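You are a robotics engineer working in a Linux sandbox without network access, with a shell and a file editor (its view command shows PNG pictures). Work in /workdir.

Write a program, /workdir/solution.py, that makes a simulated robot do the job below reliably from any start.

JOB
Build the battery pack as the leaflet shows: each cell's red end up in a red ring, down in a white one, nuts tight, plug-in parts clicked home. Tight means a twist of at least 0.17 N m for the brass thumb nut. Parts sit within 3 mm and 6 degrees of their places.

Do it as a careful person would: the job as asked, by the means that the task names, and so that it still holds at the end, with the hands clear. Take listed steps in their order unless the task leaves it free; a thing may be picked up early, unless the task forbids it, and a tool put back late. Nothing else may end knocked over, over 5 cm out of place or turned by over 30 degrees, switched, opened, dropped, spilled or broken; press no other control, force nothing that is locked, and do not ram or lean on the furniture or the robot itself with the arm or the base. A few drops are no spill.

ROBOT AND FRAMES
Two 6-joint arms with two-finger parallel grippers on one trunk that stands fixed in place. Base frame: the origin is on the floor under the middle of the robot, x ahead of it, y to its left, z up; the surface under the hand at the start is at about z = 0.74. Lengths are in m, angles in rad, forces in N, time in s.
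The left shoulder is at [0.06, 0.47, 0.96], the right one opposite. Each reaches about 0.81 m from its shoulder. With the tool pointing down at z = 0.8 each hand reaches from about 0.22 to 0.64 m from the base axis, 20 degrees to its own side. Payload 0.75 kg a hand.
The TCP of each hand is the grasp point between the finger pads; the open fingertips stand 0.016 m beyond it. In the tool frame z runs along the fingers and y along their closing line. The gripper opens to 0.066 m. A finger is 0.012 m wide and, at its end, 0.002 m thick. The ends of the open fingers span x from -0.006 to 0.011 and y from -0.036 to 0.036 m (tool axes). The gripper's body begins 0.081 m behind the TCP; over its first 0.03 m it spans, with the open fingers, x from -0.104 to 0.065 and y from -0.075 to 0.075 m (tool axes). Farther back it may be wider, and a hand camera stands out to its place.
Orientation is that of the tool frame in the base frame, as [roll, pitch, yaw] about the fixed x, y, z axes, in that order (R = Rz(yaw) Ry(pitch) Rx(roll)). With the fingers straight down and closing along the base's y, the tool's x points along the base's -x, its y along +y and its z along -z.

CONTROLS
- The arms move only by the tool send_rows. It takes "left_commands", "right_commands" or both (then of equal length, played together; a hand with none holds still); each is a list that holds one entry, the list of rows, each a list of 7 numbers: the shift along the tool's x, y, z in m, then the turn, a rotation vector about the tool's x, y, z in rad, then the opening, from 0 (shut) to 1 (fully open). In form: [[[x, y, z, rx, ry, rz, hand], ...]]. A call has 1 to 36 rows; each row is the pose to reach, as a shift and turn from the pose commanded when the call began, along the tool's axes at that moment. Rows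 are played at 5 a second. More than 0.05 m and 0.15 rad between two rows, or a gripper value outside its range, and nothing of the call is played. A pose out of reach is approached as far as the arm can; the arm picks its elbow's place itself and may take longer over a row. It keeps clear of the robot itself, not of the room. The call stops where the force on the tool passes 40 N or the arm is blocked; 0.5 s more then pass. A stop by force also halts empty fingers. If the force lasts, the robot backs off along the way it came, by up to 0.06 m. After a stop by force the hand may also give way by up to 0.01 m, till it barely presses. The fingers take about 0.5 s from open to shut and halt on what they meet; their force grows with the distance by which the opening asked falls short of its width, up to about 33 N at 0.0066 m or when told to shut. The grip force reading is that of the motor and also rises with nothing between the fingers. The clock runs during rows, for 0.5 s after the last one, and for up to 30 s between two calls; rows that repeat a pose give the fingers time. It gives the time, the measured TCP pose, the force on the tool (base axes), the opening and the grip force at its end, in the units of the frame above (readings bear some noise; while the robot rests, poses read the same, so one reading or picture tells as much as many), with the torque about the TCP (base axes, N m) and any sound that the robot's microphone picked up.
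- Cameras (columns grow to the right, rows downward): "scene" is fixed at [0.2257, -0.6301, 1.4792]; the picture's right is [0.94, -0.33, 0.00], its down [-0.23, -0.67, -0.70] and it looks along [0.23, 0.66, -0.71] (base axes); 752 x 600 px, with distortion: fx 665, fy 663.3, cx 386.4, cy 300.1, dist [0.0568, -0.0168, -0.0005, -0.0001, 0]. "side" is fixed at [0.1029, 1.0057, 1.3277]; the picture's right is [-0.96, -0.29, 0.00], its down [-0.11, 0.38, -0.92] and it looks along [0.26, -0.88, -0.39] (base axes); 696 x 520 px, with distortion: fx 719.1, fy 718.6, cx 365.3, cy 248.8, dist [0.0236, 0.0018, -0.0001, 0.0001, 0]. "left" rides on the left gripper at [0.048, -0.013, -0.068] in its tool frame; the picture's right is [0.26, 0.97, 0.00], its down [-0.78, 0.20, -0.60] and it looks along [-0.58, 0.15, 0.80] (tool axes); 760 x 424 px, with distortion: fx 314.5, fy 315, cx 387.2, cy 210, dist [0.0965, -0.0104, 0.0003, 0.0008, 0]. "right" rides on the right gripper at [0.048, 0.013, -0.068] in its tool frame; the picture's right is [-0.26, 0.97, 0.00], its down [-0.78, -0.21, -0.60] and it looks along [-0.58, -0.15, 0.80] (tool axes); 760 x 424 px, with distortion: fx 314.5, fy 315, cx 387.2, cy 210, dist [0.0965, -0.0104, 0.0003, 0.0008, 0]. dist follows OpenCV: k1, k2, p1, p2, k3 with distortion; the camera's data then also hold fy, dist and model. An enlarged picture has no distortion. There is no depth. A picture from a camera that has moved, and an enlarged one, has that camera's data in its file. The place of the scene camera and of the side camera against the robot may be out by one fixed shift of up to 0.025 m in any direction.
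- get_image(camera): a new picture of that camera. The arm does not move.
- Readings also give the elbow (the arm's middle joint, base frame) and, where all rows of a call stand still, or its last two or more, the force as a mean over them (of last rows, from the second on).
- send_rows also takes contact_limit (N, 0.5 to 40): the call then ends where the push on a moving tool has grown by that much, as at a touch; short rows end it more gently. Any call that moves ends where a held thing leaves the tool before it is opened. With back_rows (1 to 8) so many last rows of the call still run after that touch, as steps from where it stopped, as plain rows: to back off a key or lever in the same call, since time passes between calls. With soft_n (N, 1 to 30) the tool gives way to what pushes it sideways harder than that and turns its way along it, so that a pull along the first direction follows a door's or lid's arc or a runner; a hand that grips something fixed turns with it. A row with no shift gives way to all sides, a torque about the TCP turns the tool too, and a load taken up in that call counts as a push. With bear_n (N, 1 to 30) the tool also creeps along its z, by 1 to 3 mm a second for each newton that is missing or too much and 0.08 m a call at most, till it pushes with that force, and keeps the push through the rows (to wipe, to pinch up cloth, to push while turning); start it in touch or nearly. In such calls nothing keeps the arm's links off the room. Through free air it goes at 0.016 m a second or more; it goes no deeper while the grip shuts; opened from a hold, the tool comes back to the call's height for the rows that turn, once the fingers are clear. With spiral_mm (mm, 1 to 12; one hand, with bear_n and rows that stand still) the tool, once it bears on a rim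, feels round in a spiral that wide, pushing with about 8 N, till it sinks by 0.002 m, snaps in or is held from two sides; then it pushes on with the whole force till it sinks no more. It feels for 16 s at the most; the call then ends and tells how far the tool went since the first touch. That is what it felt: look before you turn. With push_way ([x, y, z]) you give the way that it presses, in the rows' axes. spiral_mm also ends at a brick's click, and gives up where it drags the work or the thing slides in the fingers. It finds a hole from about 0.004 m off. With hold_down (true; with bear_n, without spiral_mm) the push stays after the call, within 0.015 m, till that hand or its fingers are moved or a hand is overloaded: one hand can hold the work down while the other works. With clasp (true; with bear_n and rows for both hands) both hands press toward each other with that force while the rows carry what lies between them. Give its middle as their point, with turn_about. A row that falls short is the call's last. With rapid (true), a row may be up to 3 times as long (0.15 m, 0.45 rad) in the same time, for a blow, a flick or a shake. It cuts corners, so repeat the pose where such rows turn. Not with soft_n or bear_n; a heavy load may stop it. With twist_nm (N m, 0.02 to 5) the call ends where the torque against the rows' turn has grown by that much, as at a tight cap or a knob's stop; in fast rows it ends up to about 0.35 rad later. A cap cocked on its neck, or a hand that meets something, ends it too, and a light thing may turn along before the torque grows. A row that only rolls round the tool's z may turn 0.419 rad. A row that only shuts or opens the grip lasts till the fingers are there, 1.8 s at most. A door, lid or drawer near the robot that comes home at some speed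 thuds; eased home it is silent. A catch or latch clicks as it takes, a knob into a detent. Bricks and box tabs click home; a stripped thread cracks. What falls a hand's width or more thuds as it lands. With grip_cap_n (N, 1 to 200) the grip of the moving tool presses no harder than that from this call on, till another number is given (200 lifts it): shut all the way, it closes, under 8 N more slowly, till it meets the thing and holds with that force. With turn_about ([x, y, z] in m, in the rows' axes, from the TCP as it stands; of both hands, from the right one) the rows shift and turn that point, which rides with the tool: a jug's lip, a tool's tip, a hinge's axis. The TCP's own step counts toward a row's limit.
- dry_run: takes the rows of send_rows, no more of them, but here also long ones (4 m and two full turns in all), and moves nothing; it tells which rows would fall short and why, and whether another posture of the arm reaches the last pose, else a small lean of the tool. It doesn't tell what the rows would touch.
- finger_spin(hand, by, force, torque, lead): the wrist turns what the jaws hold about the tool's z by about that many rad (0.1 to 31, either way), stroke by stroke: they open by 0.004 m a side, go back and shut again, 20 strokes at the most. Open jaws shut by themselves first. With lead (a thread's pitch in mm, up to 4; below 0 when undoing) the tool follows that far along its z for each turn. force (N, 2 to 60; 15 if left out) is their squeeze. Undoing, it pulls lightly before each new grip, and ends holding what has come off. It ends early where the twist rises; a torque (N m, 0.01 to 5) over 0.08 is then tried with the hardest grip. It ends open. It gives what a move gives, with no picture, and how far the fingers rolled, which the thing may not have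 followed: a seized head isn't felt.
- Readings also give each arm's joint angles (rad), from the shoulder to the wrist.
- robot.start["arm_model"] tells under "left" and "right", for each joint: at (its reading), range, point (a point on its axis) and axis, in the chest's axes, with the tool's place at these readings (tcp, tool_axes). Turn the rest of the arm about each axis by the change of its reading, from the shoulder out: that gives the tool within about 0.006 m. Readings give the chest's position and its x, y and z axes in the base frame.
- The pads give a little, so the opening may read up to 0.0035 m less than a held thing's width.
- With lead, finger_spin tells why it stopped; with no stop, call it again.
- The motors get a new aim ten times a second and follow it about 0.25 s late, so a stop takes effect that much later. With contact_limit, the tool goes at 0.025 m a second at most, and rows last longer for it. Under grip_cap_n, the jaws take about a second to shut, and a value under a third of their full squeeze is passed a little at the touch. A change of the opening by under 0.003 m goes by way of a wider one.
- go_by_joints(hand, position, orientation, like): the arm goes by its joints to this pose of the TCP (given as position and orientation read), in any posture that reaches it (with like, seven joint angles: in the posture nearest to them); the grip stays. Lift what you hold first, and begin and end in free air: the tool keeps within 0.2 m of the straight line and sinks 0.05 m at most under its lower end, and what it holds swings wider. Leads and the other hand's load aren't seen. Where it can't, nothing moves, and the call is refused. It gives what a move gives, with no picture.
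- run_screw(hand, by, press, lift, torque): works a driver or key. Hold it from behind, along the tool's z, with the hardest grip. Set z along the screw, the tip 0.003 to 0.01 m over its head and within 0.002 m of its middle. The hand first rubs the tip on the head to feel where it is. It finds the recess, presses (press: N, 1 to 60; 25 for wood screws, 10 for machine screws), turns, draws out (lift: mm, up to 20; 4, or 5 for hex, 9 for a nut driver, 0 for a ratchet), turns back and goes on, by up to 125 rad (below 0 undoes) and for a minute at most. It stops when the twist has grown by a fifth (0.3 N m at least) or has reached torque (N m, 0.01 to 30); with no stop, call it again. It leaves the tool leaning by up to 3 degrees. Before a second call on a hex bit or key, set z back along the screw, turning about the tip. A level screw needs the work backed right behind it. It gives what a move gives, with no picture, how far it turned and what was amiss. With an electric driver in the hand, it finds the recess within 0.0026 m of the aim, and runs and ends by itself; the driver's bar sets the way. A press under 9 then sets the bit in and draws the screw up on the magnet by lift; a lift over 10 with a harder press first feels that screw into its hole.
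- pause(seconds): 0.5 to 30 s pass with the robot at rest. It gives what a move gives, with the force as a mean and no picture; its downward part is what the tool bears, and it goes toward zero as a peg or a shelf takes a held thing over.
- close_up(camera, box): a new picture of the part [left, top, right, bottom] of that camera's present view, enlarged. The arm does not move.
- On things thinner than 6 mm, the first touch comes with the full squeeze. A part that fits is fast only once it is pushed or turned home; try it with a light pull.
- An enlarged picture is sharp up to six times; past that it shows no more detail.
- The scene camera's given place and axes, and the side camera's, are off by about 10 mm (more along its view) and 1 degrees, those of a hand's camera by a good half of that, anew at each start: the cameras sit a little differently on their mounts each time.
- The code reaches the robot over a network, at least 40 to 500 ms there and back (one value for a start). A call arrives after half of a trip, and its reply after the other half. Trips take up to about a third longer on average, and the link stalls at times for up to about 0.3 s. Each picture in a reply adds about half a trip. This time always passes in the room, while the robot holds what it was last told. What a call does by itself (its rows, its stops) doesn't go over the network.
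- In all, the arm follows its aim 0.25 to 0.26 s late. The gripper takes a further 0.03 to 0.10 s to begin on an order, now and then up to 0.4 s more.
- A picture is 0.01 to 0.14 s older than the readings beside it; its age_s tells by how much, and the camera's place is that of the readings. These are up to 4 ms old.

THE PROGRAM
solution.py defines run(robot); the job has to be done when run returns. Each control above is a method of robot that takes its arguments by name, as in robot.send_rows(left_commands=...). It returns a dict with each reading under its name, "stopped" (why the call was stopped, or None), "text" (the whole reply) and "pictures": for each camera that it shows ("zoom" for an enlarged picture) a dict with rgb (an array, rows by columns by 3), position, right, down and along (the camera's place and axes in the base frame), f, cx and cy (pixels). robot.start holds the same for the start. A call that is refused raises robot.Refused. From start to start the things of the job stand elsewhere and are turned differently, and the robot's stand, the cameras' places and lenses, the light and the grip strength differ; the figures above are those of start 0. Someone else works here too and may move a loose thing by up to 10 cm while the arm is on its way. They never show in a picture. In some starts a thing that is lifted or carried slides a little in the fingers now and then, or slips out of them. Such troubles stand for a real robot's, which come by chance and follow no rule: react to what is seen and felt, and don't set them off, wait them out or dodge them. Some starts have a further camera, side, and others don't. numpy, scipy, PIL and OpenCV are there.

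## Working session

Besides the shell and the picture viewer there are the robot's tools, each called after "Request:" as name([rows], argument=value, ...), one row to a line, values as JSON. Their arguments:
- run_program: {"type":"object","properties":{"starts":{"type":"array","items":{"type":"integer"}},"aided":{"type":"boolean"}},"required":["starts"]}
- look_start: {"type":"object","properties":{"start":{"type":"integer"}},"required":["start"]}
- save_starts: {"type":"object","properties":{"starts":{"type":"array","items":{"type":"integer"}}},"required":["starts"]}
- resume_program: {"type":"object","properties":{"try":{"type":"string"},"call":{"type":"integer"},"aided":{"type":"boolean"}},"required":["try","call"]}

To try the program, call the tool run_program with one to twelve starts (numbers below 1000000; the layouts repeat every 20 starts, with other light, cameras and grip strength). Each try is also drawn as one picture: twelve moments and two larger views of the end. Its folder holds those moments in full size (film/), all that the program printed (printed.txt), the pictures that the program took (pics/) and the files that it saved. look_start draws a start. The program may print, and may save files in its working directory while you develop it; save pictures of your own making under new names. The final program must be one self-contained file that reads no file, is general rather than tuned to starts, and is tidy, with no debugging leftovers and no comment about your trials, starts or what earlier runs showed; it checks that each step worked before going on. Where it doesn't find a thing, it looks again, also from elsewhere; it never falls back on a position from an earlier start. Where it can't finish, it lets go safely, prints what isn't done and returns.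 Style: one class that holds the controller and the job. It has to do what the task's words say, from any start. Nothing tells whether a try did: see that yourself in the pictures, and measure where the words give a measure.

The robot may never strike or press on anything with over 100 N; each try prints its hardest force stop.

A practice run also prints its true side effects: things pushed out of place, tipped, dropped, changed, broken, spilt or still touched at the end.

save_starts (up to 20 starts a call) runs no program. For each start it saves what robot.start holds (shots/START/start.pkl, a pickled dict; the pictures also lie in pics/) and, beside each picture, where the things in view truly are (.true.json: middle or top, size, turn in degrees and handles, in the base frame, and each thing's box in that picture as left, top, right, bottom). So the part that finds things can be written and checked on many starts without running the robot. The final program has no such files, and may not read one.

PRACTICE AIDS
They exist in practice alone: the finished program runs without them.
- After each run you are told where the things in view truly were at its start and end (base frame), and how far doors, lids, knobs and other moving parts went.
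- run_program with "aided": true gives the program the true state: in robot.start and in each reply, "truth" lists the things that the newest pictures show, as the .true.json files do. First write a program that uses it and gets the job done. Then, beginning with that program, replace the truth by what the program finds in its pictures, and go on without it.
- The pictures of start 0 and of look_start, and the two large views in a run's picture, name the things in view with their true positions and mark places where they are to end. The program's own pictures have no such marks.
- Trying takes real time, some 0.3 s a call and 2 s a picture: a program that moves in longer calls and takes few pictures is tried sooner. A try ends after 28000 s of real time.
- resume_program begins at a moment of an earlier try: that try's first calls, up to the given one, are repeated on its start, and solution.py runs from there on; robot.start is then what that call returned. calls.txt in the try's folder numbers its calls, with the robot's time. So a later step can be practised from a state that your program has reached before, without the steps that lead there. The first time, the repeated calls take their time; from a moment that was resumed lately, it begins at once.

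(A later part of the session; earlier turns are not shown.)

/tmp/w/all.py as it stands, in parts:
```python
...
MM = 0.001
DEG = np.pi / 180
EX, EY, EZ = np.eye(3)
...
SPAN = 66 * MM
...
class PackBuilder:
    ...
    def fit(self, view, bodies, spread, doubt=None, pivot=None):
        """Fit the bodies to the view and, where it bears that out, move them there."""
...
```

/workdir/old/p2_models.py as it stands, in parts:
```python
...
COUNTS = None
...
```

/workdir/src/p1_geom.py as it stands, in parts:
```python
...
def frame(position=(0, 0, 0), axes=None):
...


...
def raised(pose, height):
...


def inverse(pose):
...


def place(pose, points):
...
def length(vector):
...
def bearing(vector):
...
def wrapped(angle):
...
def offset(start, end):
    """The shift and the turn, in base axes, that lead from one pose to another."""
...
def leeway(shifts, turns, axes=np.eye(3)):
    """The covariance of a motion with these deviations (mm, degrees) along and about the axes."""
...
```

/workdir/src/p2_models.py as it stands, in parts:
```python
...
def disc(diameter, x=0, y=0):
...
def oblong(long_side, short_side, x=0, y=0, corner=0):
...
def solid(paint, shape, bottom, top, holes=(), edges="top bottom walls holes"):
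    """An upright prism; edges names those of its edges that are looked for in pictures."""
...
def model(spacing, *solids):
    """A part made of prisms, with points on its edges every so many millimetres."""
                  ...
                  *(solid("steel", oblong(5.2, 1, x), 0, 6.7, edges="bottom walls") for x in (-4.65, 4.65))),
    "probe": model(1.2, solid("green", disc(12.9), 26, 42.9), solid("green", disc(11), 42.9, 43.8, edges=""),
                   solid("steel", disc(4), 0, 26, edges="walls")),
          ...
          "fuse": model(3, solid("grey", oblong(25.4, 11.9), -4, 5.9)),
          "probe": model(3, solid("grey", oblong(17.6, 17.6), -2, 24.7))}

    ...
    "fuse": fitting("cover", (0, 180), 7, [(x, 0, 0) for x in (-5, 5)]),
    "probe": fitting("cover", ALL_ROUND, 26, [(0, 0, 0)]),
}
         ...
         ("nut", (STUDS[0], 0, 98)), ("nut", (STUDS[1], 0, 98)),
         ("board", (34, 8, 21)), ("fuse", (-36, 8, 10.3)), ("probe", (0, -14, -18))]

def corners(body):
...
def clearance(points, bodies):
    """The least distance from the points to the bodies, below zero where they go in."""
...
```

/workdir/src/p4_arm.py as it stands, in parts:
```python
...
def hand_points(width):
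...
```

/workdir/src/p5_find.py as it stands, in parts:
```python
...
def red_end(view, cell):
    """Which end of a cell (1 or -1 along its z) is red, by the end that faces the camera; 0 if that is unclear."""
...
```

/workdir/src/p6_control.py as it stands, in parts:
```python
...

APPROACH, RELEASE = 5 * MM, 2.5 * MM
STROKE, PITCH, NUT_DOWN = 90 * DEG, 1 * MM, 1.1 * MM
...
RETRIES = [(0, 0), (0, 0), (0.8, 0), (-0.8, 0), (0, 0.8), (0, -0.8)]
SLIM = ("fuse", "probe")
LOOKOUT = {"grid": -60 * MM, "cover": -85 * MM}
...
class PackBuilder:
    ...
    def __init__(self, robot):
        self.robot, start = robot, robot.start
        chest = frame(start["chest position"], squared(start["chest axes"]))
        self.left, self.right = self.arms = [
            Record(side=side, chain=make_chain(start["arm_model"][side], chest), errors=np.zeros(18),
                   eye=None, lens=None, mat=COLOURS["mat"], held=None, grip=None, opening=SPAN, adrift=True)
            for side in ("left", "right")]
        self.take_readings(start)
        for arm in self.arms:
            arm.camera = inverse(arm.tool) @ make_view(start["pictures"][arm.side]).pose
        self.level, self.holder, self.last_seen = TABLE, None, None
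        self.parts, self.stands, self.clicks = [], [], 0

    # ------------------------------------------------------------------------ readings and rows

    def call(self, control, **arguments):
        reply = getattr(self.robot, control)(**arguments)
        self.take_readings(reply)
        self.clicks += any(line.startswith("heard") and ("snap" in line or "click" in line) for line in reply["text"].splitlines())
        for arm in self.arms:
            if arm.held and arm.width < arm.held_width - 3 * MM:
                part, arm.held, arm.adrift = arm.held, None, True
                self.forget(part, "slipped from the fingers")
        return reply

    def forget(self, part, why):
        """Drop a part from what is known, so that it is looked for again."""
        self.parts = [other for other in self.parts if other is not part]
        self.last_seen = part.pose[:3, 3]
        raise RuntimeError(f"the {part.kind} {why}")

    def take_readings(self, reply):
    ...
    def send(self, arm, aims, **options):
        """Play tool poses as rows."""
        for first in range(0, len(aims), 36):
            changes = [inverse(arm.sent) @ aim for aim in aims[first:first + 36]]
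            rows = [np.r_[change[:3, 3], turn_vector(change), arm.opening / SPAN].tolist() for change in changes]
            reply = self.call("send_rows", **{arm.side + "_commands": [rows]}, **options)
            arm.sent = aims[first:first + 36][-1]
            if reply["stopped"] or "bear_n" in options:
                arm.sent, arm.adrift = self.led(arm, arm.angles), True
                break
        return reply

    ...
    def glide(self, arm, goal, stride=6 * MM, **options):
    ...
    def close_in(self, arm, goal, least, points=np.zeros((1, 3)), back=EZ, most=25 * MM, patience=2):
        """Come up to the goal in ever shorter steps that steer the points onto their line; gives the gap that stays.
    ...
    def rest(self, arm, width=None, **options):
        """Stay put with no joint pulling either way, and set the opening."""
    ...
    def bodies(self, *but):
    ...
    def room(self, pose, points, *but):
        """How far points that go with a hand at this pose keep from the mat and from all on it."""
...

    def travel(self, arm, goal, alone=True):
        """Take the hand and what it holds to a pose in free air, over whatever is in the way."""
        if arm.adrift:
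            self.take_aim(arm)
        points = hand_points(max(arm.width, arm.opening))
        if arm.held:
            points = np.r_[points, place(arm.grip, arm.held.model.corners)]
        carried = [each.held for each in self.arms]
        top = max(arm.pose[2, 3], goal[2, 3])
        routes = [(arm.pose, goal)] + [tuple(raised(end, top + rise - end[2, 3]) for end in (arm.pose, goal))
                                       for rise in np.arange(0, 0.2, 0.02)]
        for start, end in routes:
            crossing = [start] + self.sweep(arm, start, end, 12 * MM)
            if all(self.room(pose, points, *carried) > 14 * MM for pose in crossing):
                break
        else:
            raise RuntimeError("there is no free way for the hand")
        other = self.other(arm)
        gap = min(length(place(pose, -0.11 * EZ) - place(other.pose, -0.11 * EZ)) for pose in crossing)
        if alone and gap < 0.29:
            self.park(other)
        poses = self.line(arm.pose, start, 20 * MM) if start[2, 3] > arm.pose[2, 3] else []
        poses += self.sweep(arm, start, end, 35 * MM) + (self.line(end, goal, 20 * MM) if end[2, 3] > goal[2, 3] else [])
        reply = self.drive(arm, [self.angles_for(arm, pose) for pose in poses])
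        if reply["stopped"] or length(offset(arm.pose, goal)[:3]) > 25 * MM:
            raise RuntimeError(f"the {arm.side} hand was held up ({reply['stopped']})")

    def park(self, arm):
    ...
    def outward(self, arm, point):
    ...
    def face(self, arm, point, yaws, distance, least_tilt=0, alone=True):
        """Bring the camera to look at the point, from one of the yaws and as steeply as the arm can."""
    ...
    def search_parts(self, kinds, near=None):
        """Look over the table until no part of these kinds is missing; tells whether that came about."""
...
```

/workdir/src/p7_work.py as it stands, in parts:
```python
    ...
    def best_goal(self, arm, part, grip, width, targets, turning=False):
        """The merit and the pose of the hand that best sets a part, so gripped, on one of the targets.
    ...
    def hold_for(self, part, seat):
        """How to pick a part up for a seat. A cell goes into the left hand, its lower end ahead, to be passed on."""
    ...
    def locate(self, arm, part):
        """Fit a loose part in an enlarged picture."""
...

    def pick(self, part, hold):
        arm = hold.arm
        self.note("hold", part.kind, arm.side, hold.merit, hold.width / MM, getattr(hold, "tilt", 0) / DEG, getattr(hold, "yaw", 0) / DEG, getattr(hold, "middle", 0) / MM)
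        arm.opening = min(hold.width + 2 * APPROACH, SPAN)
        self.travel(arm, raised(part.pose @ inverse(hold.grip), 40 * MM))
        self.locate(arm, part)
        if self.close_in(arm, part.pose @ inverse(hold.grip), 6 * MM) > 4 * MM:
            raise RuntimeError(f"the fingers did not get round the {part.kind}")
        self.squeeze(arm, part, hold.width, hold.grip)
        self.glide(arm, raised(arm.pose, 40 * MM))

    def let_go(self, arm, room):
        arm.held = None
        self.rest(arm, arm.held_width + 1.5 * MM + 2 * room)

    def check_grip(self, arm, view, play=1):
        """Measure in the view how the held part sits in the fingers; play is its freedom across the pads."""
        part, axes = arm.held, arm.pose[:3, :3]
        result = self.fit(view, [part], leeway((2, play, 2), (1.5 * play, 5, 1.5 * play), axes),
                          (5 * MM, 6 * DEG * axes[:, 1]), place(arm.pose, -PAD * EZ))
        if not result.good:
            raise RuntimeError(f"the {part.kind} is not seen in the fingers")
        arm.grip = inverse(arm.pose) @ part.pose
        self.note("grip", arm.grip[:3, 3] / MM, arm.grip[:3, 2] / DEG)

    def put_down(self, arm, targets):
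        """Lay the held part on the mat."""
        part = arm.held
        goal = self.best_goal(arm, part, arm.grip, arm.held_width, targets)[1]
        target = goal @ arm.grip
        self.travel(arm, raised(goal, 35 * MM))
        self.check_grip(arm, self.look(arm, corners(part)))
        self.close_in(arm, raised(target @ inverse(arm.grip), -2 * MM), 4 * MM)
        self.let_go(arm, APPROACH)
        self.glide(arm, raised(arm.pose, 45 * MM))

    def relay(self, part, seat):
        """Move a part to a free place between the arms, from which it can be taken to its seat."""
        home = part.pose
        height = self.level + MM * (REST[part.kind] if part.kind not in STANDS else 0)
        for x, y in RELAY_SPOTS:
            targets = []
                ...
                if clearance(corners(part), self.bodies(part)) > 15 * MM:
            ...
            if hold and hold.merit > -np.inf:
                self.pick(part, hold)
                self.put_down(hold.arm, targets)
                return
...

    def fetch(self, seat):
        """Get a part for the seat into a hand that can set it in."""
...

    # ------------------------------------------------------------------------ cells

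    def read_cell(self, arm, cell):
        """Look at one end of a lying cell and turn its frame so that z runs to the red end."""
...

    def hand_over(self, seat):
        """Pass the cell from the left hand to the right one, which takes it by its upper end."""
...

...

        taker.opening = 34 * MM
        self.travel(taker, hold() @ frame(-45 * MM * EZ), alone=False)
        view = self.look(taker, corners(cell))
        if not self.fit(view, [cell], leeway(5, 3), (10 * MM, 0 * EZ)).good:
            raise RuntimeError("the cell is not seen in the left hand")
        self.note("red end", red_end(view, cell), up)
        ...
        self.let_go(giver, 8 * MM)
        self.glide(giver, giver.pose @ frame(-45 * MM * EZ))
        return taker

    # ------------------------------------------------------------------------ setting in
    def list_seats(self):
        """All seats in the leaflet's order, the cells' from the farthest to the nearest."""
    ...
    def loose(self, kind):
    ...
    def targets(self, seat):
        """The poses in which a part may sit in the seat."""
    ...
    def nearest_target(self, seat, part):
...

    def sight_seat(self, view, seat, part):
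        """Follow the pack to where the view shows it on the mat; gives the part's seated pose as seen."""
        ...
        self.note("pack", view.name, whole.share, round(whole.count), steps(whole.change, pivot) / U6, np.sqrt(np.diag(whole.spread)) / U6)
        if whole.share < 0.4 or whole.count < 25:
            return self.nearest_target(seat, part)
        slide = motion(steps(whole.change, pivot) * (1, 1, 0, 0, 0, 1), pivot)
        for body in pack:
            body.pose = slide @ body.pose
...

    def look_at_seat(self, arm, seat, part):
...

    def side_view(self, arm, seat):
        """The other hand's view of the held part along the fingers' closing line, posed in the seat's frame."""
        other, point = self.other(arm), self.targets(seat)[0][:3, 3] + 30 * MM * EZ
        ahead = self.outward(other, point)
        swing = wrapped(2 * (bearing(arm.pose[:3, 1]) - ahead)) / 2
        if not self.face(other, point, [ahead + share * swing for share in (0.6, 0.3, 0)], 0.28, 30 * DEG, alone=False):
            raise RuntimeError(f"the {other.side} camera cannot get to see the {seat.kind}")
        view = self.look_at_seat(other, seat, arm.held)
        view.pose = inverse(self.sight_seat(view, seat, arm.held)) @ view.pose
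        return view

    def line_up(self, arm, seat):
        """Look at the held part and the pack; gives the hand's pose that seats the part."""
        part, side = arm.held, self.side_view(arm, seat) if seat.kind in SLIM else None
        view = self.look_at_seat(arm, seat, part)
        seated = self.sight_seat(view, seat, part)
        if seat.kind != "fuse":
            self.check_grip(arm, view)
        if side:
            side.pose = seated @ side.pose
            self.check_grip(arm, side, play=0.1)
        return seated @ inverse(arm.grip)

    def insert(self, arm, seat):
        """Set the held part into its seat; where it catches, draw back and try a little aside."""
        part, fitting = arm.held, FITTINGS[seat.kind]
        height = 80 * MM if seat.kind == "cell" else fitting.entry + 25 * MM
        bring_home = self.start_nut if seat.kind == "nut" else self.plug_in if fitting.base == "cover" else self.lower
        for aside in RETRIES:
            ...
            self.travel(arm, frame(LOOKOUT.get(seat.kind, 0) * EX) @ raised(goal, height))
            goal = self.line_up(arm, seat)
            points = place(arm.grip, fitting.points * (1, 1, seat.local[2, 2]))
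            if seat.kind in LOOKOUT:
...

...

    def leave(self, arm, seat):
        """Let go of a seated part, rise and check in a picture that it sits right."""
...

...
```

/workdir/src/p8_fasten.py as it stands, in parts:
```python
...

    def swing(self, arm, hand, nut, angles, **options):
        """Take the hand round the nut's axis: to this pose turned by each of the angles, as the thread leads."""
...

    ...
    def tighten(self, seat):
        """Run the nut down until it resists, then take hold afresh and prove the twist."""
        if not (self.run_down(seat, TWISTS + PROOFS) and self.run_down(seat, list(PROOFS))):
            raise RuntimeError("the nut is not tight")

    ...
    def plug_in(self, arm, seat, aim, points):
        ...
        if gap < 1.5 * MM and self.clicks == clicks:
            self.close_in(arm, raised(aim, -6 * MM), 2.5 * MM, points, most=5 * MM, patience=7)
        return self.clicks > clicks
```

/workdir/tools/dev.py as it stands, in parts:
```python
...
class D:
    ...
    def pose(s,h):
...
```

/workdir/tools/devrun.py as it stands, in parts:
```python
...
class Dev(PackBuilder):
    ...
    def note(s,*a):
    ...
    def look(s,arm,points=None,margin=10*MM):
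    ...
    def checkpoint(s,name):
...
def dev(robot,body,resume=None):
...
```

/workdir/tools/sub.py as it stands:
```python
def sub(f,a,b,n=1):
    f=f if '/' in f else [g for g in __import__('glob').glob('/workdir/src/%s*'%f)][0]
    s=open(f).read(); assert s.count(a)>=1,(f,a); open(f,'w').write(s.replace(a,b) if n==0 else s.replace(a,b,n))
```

View /workdir/v/m.png

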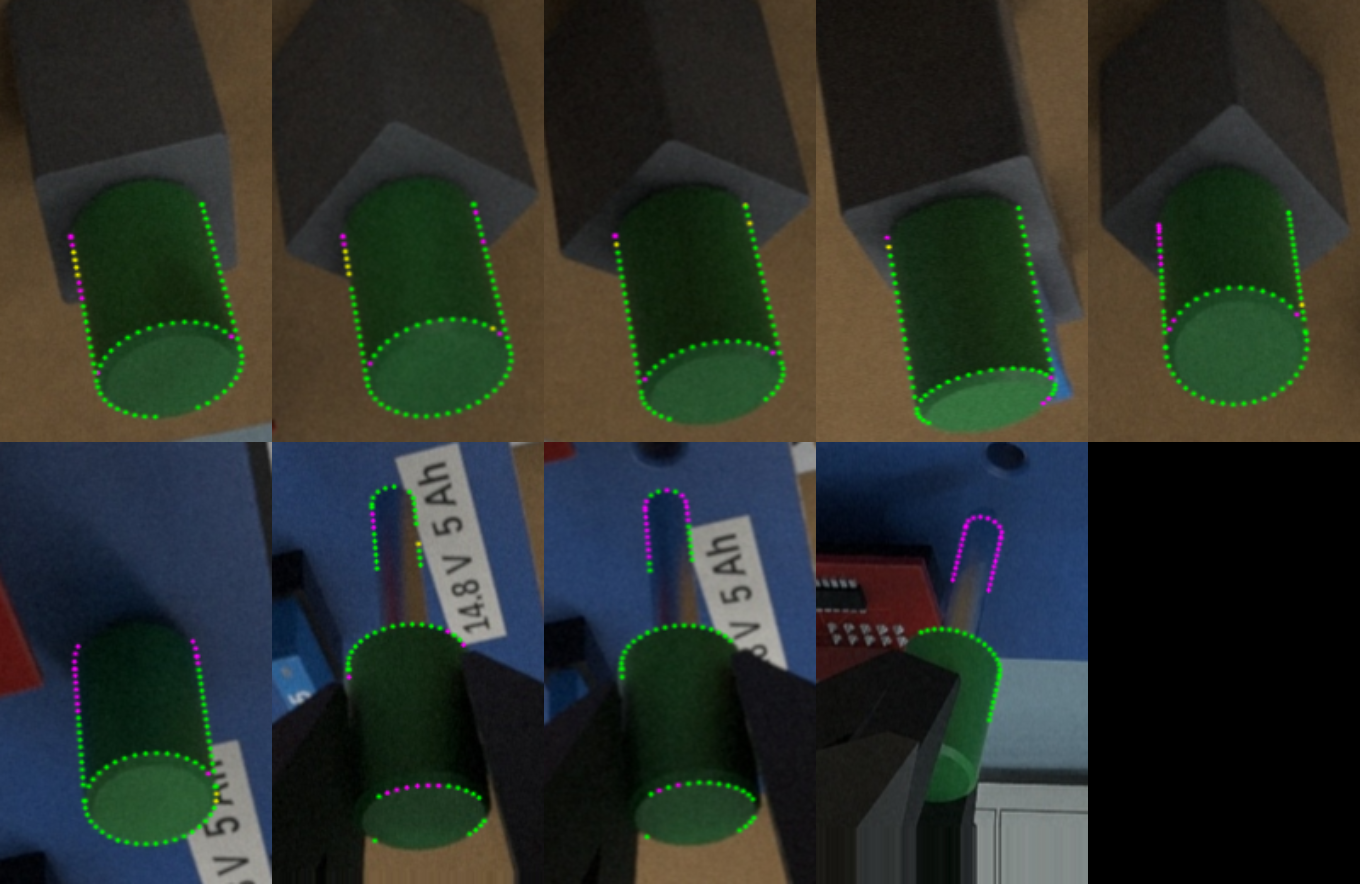

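```bash
cd /workdir; python3 - <<'E'
exec(open('tools/sub.py').read())
s=open('src/p2_models.py').read()
a=s.index('    "probe": model(1.2'); b=s.index('}\n',a)
s=s[:a]+'''    "probe": model(1, solid("green", disc(13), 24, 43.2), solid("steel", disc(5), 0, 24, edges="")),
'''+s[b:]
open('src/p2_models.py','w').write(s)
sub('p2','ALL_ROUND, 26, [(0, 0, 0)])','ALL_ROUND, 24, [(0, 0, 0)])')
sub('p2','(0, -14, -18)','(0, -14, -16)')
sub('p2','oblong(17.6, 17.6), -2, 24.7)','oblong(17.6, 17.6), -2, 24)')
# slip check after the rows
sub('p6','''        for arm in self.arms:
            if arm.held and arm.width < arm.held_width - 3 * MM:
                part, arm.held, arm.adrift = arm.held, None, True
                self.forget(part, "slipped from the fingers")
        return reply
''','''        return reply

    def check_loads(self):
        for arm in self.arms:
            if arm.held and arm.width < arm.held_width - 3 * MM:
                part, arm.held = arm.held, None
                self.forget(part, "slipped from the fingers")
''')
sub('p6','''            if reply["stopped"] or "bear_n" in options:
                arm.sent, arm.adrift = self.led(arm, arm.angles), True
                break
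        return reply''','''            if reply["stopped"]:
                arm.sent, arm.adrift = self.led(arm, arm.angles), True
                break
        self.check_loads()
        return reply''')
sub('p6','held=None, grip=None, opening=SPAN, adrift=True)','held=None, grip=None, set_down=None,\n                   opening=SPAN, adrift=True)')
sub('p6','self.parts, self.stands, self.clicks = [], [], 0','self.parts, self.stands, self.seats, self.clicks = [], [], [], 0')
f='p7'
sub(f,'''    def check_grip(self, arm, view, play=1):
        """Measure in the view how the held part sits in the fingers; play is its freedom across the pads."""
        part, axes = arm.held, arm.pose[:3, :3]
        result = self.fit(view, [part], leeway((2, play, 2), (1.5 * play, 5, 1.5 * play), axes),
                          (5 * MM, 6 * DEG * axes[:, 1]), place(arm.pose, -PAD * EZ))
        if not result.good:
            raise RuntimeError(f"the {part.kind} is not seen in the fingers")
        arm.grip = inverse(arm.pose) @ part.pose
        self.note("grip", arm.grip[:3, 3] / MM, arm.grip[:3, 2] / DEG)
''','''    def check_grip(self, arm, view, shifts=(2, 1, 2), turns=(1.5, 5, 1.5)):
        """Measure in the view how the held part sits in the fingers, where it may have slid and swung."""
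        part, axes, pads = arm.held, arm.pose[:3, :3], place(arm.pose, -PAD * EZ)
        for scale in (1, 3):
            spread = leeway(np.multiply(shifts, (scale, 1, scale)), np.multiply(turns, (1, scale, 1)), axes)
            if self.fit(view, [part], spread, (scale * 5 * MM, scale * 6 * DEG * axes[:, 1]), pads).good:
                arm.grip = inverse(arm.pose) @ part.pose
                self.note("grip", arm.grip[:3, 3] / MM, arm.grip[:3, 2] / DEG)
                return
        raise RuntimeError(f"the {part.kind} is not seen in the fingers")
''')
sub(f,'''        arm.held = None
        self.rest(arm, arm.held_width''','''        arm.held = None
        self.rest(arm, arm.held_width''')
sub(f,'''    def put_down(self, arm, targets):
        """Lay the held part on the mat."""
        part = arm.held
        goal = self.best_goal(arm, part, arm.grip, arm.held_width, targets)[1]''','''    def put_down(self, arm):
        """Lay the held part on the mat, in one of the poses that it was picked up for."""
        part = arm.held
        goal = self.best_goal(arm, part, arm.grip, arm.held_width, arm.set_down)[1]''')
sub(f,'''    def pick(self, part, hold):
        arm = hold.arm
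''','''    def pick(self, part, hold, set_down=None):
        arm = hold.arm
        arm.set_down = set_down
''')
sub(f,'''                self.pick(part, hold)
                self.put_down(hold.arm, targets)''','''                self.pick(part, hold, targets)
                self.put_down(hold.arm)''')
s=open('src/p7_work.py').read()
a=s.index('    def fetch('); b=s.index('    # ------------------------------------------------------------------------ cells')
s=s[:a]+'''    def take(self, seat):
        """Pick up a part for the seat."""
        if not self.loose(seat.kind):
            raise RuntimeError(f"a {seat.kind} is missing")
        part = min(self.loose(seat.kind), key=lambda part: length(part.pose[:3, 3] - (*RELAY_SPOTS[0], self.level)))
        if seat.kind == "cell":
            self.read_cell(part)
        hold = self.hold_for(part, seat)
        if hold.merit == -np.inf:
            self.relay(part, seat)
            hold = self.hold_for(part, seat)
        if hold.merit == -np.inf:
            raise RuntimeError(f"there is no way to grip the {part.kind}")
        self.pick(part, hold)

    def fetch(self, seat):
        """Get a part for the seat into a hand that can set it in, going on from what the hands hold."""
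        for arm in self.arms:
            if arm.held and arm.set_down:
                self.put_down(arm)
        if not any(arm.held for arm in self.arms):
            self.take(seat)
        if seat.kind == "cell" and self.left.held:
            self.hand_over(seat)
        return self.left if self.left.held else self.right

'''+s[b:]
a=s.index('    def read_cell('); b=s.index('    def hand_over(')
s=s[:a]+'''    def read_cell(self, cell):
        """Look at one end of a lying cell and turn its frame so that z runs to the red end."""
        for arm in self.arms:
            ahead = self.outward(arm, cell.pose[:3, 3])
            yaw = min((bearing(way * cell.pose[:3, 2]) for way in (1, -1)), key=lambda yaw: abs(wrapped(yaw - ahead)))
            for tilt in (20, 30):
                if self.face(arm, cell.pose[:3, 3], [yaw, yaw + 0.4, yaw - 0.4], 0.17, tilt * DEG):
                    end = red_end(self.locate(arm, cell), cell)
                    self.note("red end", end * cell.pose[:3, 2])
                    if end:
                        cell.pose = cell.pose @ frame(axes=np.diag([1, end, end]))
                        return
        raise RuntimeError("the cell's red end was not made out")

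'''+s[b:]
open('src/p7_work.py','w').write(s)
sub(f,'''        taker.opening = 34 * MM
''','''        taker.opening, taker.set_down = 34 * MM, None
''')
sub(f,'''        if not self.fit(view, [cell], leeway(5, 3), (10 * MM, 0 * EZ)).good:
            raise''','''        if not any(self.fit(view, [cell], leeway(5, 3 + swing / 2), (10 * MM, swing * DEG * giver.pose[:3, 1])).good
                   for swing in (0, 15)):
            raise''')
sub(f,'''        self.glide(giver, giver.pose @ frame(-45 * MM * EZ))
        return taker
''','''        self.glide(giver, giver.pose @ frame(-45 * MM * EZ))
''')
sub(f,'''    def sight_seat(self, view, seat, part):''','''    def sight_seat(self, view, seat, part, needed=True):''')
sub(f,'''        if whole.share < 0.4 or whole.count < 25:
            return''','''        if whole.share < 0.4 or whole.count < 25:
            if needed:
                raise RuntimeError("the pack is not where it was")
            return''')
s=open('src/p7_work.py').read()
a=s.index('    def side_view('); b=s.index('    def insert(')
s=s[:a]+'''    def side_view(self, arm, seat):
        """The other hand's view of the held part along the fingers' closing line, posed in the seat's frame."""
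        other, point = self.other(arm), (self.targets(seat)[0][:3, 3] + arm.pose[:3, 3]) / 2
        ahead = self.outward(other, point)
        swing = wrapped(2 * (bearing(arm.pose[:3, 1]) - ahead)) / 2
        other.opening = SPAN
        if not self.face(other, point, [ahead + share * swing for share in (0.65, 0.3, 0)], 0.3, 30 * DEG, alone=False):
            raise RuntimeError(f"the {other.side} camera cannot get to see the {seat.kind}")
        view = self.look_at_seat(other, seat, arm.held)
        view.pose = inverse(self.sight_seat(view, seat, arm.held)) @ view.pose
        return view

    def line_up(self, arm, seat, needed=True):
        """Look at the held part and the pack; gives the hand's pose that seats the part.

        A slim part is all but hidden from the camera of the hand that holds it, so the other one looks too."""
        side = self.side_view(arm, seat) if seat.kind in SLIM else None
        view = self.look_at_seat(arm, seat, arm.held)
        if side:
            seated = self.sight_seat(view, seat, arm.held, needed)
            side.pose = seated @ side.pose
            self.check_grip(arm, side, (2, 0.1, 2), (0.1, 1.5, 0.1))
        else:
            self.check_grip(arm, view)
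            seated = self.sight_seat(view, seat, arm.held, needed)
        return seated @ inverse(arm.grip)

'''+s[b:]
s=s.replace('''            goal = self.line_up(arm, seat)
            points = place''','''            goal = self.line_up(arm, seat, seat.kind != "cell")
            points = place''')
a=s.index('    def leave(')
s=s[:a]+'''    def inspect(self, arm, seat, part):
        """Find a part on its seat, from where the hand is or else from elsewhere; tells whether it sits right."""
        point = self.targets(seat)[0][:3, 3]
        for swing in (None, 0, 0.6, -0.6):
            if swing is not None and not self.face(arm, point, [self.outward(arm, point) + swing], 0.2):
                continue
            part.pose = raised(self.nearest_target(seat, part), seat.height)
            view = self.look(arm, corners(part), 20 * MM)
            part.pose = seated = raised(self.sight_seat(view, seat, part, False), seat.height)
            wide = swing is not None
            if self.fit(view, [part], leeway(1.5 + 3 * wide, 1.5 + 3 * wide), ((4 + 8 * wide) * MM, 0 * EZ)).good:
                right = length(offset(seated, part.pose)[:3]) < 2.5 * MM
                if right or wide:
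                    return right
        self.forget(part, "is not seen in its seat")

    def leave(self, arm, seat):
        """Let go of a seated part, rise and look at it; one that does not sit right is gripped again."""
        part = arm.held
        self.let_go(arm, RELEASE)
        self.glide(arm, raised(arm.pose, 45 * MM))
        if seat.kind in LOOKOUT:
            self.travel(arm, frame(LOOKOUT[seat.kind] * EX + 20 * MM * EZ) @ arm.pose)
        if not self.inspect(arm, seat, part):
            self.pick(part, Record(arm=arm, grip=arm.grip, width=arm.held_width + 1 * MM, merit=0))
            raise RuntimeError(f"the {part.kind} did not sit right")
        part.pose, part.seat, seat.part = raised(self.nearest_target(seat, part), seat.height), seat, part
'''
open('src/p7_work.py','w').write(s)
open('src/p9_job.py','w').write('''    # ------------------------------------------------------------------------ the whole job

    def fill(self, seat):
        self.note("SEAT", seat.kind, seat.local[:3, 3] / MM, seat.local[2, 2])
        if seat.part is None:
            arm = self.fetch(seat)
            self.insert(arm, seat)
            self.leave(arm, seat)
        if seat.kind == "nut":
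            self.tighten(seat)

    def withdraw(self):
        """Back the hands out of whatever they were at; fingers that hold no part are opened first."""
        for arm in sorted(self.arms, key=lambda arm: arm.held is not None):
            if not arm.held:
                self.rest(arm, arm.width + 7 * MM)
            if self.room(arm.pose, self.outline(arm), arm.held) < 15 * MM:
                self.glide(arm, raised(arm.pose, 45 * MM))

    def find_pack(self):
        """Look whether the pack still stands where it did, and follow it if it has been moved."""
        point = place(self.holder.pose, 40 * MM * EZ)
        for swing in (0, 0.7, -0.7):
            for arm in (arm for arm in self.arms if not arm.held):
                if self.face(arm, point, [self.outward(arm, point) + swing], 0.3):
                    view, pack = self.look(arm, corners(self.holder), 40 * MM), self.pack()
                    if self.fit(view, pack, leeway((10, 10, 0.05), (0.01, 0.01, 5)), (30 * MM, 9 * DEG * EZ)).good:
                        return
        raise RuntimeError("the pack is not found")

    def recover(self):
        """Get the hands clear and bring what is known of the table up to date."""
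        self.withdraw()
        self.find_pack()
        self.search_parts(COUNTS, self.last_seen)

    def persist(self, step, *arguments):
        """Carry a step out, and again after each trouble with it."""
        for attempt in range(ATTEMPTS):
            try:
                if attempt and self.seats:
                    self.recover()
                return step(*arguments)
            except (RuntimeError, self.robot.Refused) as trouble:
                self.note("TROUBLE", trouble)
                last = trouble
        raise last

    def clear_hands(self):
        """Put down what is still held, as it is held, and draw the hands back."""
        self.withdraw()
        for arm in self.arms:
            if arm.held:
                part = arm.held
                low = part.pose[2, 3] - corners(part)[:, 2].min()
                poses = [frame((x, y, self.level + low), part.pose[:3, :3]) for x, y in RELAY_SPOTS]
                target = max(poses, key=lambda pose: min(clearance(place(pose, part.model.corners), self.bodies(part)), 0.02))
                self.travel(arm, raised(target @ inverse(arm.grip), 35 * MM))
                self.close_in(arm, raised(target @ inverse(arm.grip), -5 * MM), 4 * MM)
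                self.let_go(arm, APPROACH)
                self.glide(arm, raised(arm.pose, 45 * MM))
            self.park(arm)

    def build(self):
        try:
            self.persist(self.prepare)
            self.seats = self.list_seats()
            self.checkpoint("prepared")
            for seat in self.seats:
                self.persist(self.fill, seat)
                self.checkpoint("seat%d" % [s is seat for s in self.seats].index(True))
        except (RuntimeError, self.robot.Refused) as trouble:
            left = [seat.kind for seat in self.seats if seat.part is None]
            print(f"Stopped because {trouble}. Not set in:", ", ".join(left) if self.seats else "all parts")
        self.persist(self.clear_hands)
''')
sub('p6','''        points = hand_points(max(arm.width, arm.opening))
        if arm.held:
            points = np.r_[points, place(arm.grip, arm.held.model.corners)]
        carried = [each.held for each in self.arms]
''','''        points, carried = self.outline(arm), [each.held for each in self.arms]
''')
sub('p6','''    def travel(self''','''    def outline(self, arm):
        """Points all over a hand and what it holds, in the hand's frame."""
        points = hand_points(max(arm.width, arm.opening))
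        return np.r_[points, place(arm.grip, arm.held.model.corners)] if arm.held else points

    def travel(self''')
sub('p6','APPROACH, RELEASE =','ATTEMPTS = 5\nAPPROACH, RELEASE =')
sub('p8','''            raise RuntimeError("the nut is not tight")''','''            self.note("NOT TIGHT")
            print("A nut is down, but its twist could not be proved.")''')
E
cat > solution.py <<'E'
exec(open('/workdir/tools/devrun.py').read())
def run(robot): dev(robot,lambda d:d.build())
E
python3 -c "exec(open('tools/lib.py').read())"
```

```text
(no output)
```

```bash
cd /workdir; python3 - <<'E'
exec(open('tools/sub.py').read())
sub('p7','''        """Let go of a seated part, rise and look at it; one that does not sit right is gripped again."""''','''        """Let go of a seated part and rise; one that only lies there is looked at, and gripped again if it is askew."""''')
sub('p7','''        if not self.inspect(arm, seat, part):
''','''        if seat.kind not in FASTENED and not self.inspect(arm, seat, part):
''')
sub('p6','SLIM = ("fuse", "probe")','SLIM, FASTENED = ("fuse", "probe"), ("nut", "board", "fuse", "probe")')
sub('p8','''            self.close_in(arm, raised(aim, -6 * MM), 2.5 * MM, points, most=5 * MM, patience=7)
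        return self.clicks > clicks
''','''            self.close_in(arm, raised(aim, -6 * MM), 2.5 * MM, points, most=5 * MM, patience=7)
            if self.clicks == clicks:
                return abs(self.miss(arm, seat, points)[2]) < 0.7 * MM
        return self.clicks > clicks
''')
sub('p8','''        goal = self.line_up(arm, seat)
        miss = place(arm.pose, points[0]) - place(goal, points[0])
''','''        miss = self.miss(arm, seat, points)
''')
sub('p8','''    def swing(''','''    def miss(self, arm, seat, points):
        """How far a picture shows these points of the held part to be from their seated places."""
        goal = self.line_up(arm, seat)
        return (place(arm.pose, points) - place(goal, points)).mean(0)

    def swing(''')
sub('p9','''        except (RuntimeError, self.robot.Refused) as trouble:
            left =''','''            for seat in self.seats:
                if seat.kind in FASTENED:
                    self.note("FINAL", seat.kind, self.inspect(self.right, seat, seat.part))
        except (RuntimeError, self.robot.Refused) as trouble:
            left =''')
E
python3 -c "exec(open('tools/lib.py').read())"
```

```text
(no output)
```

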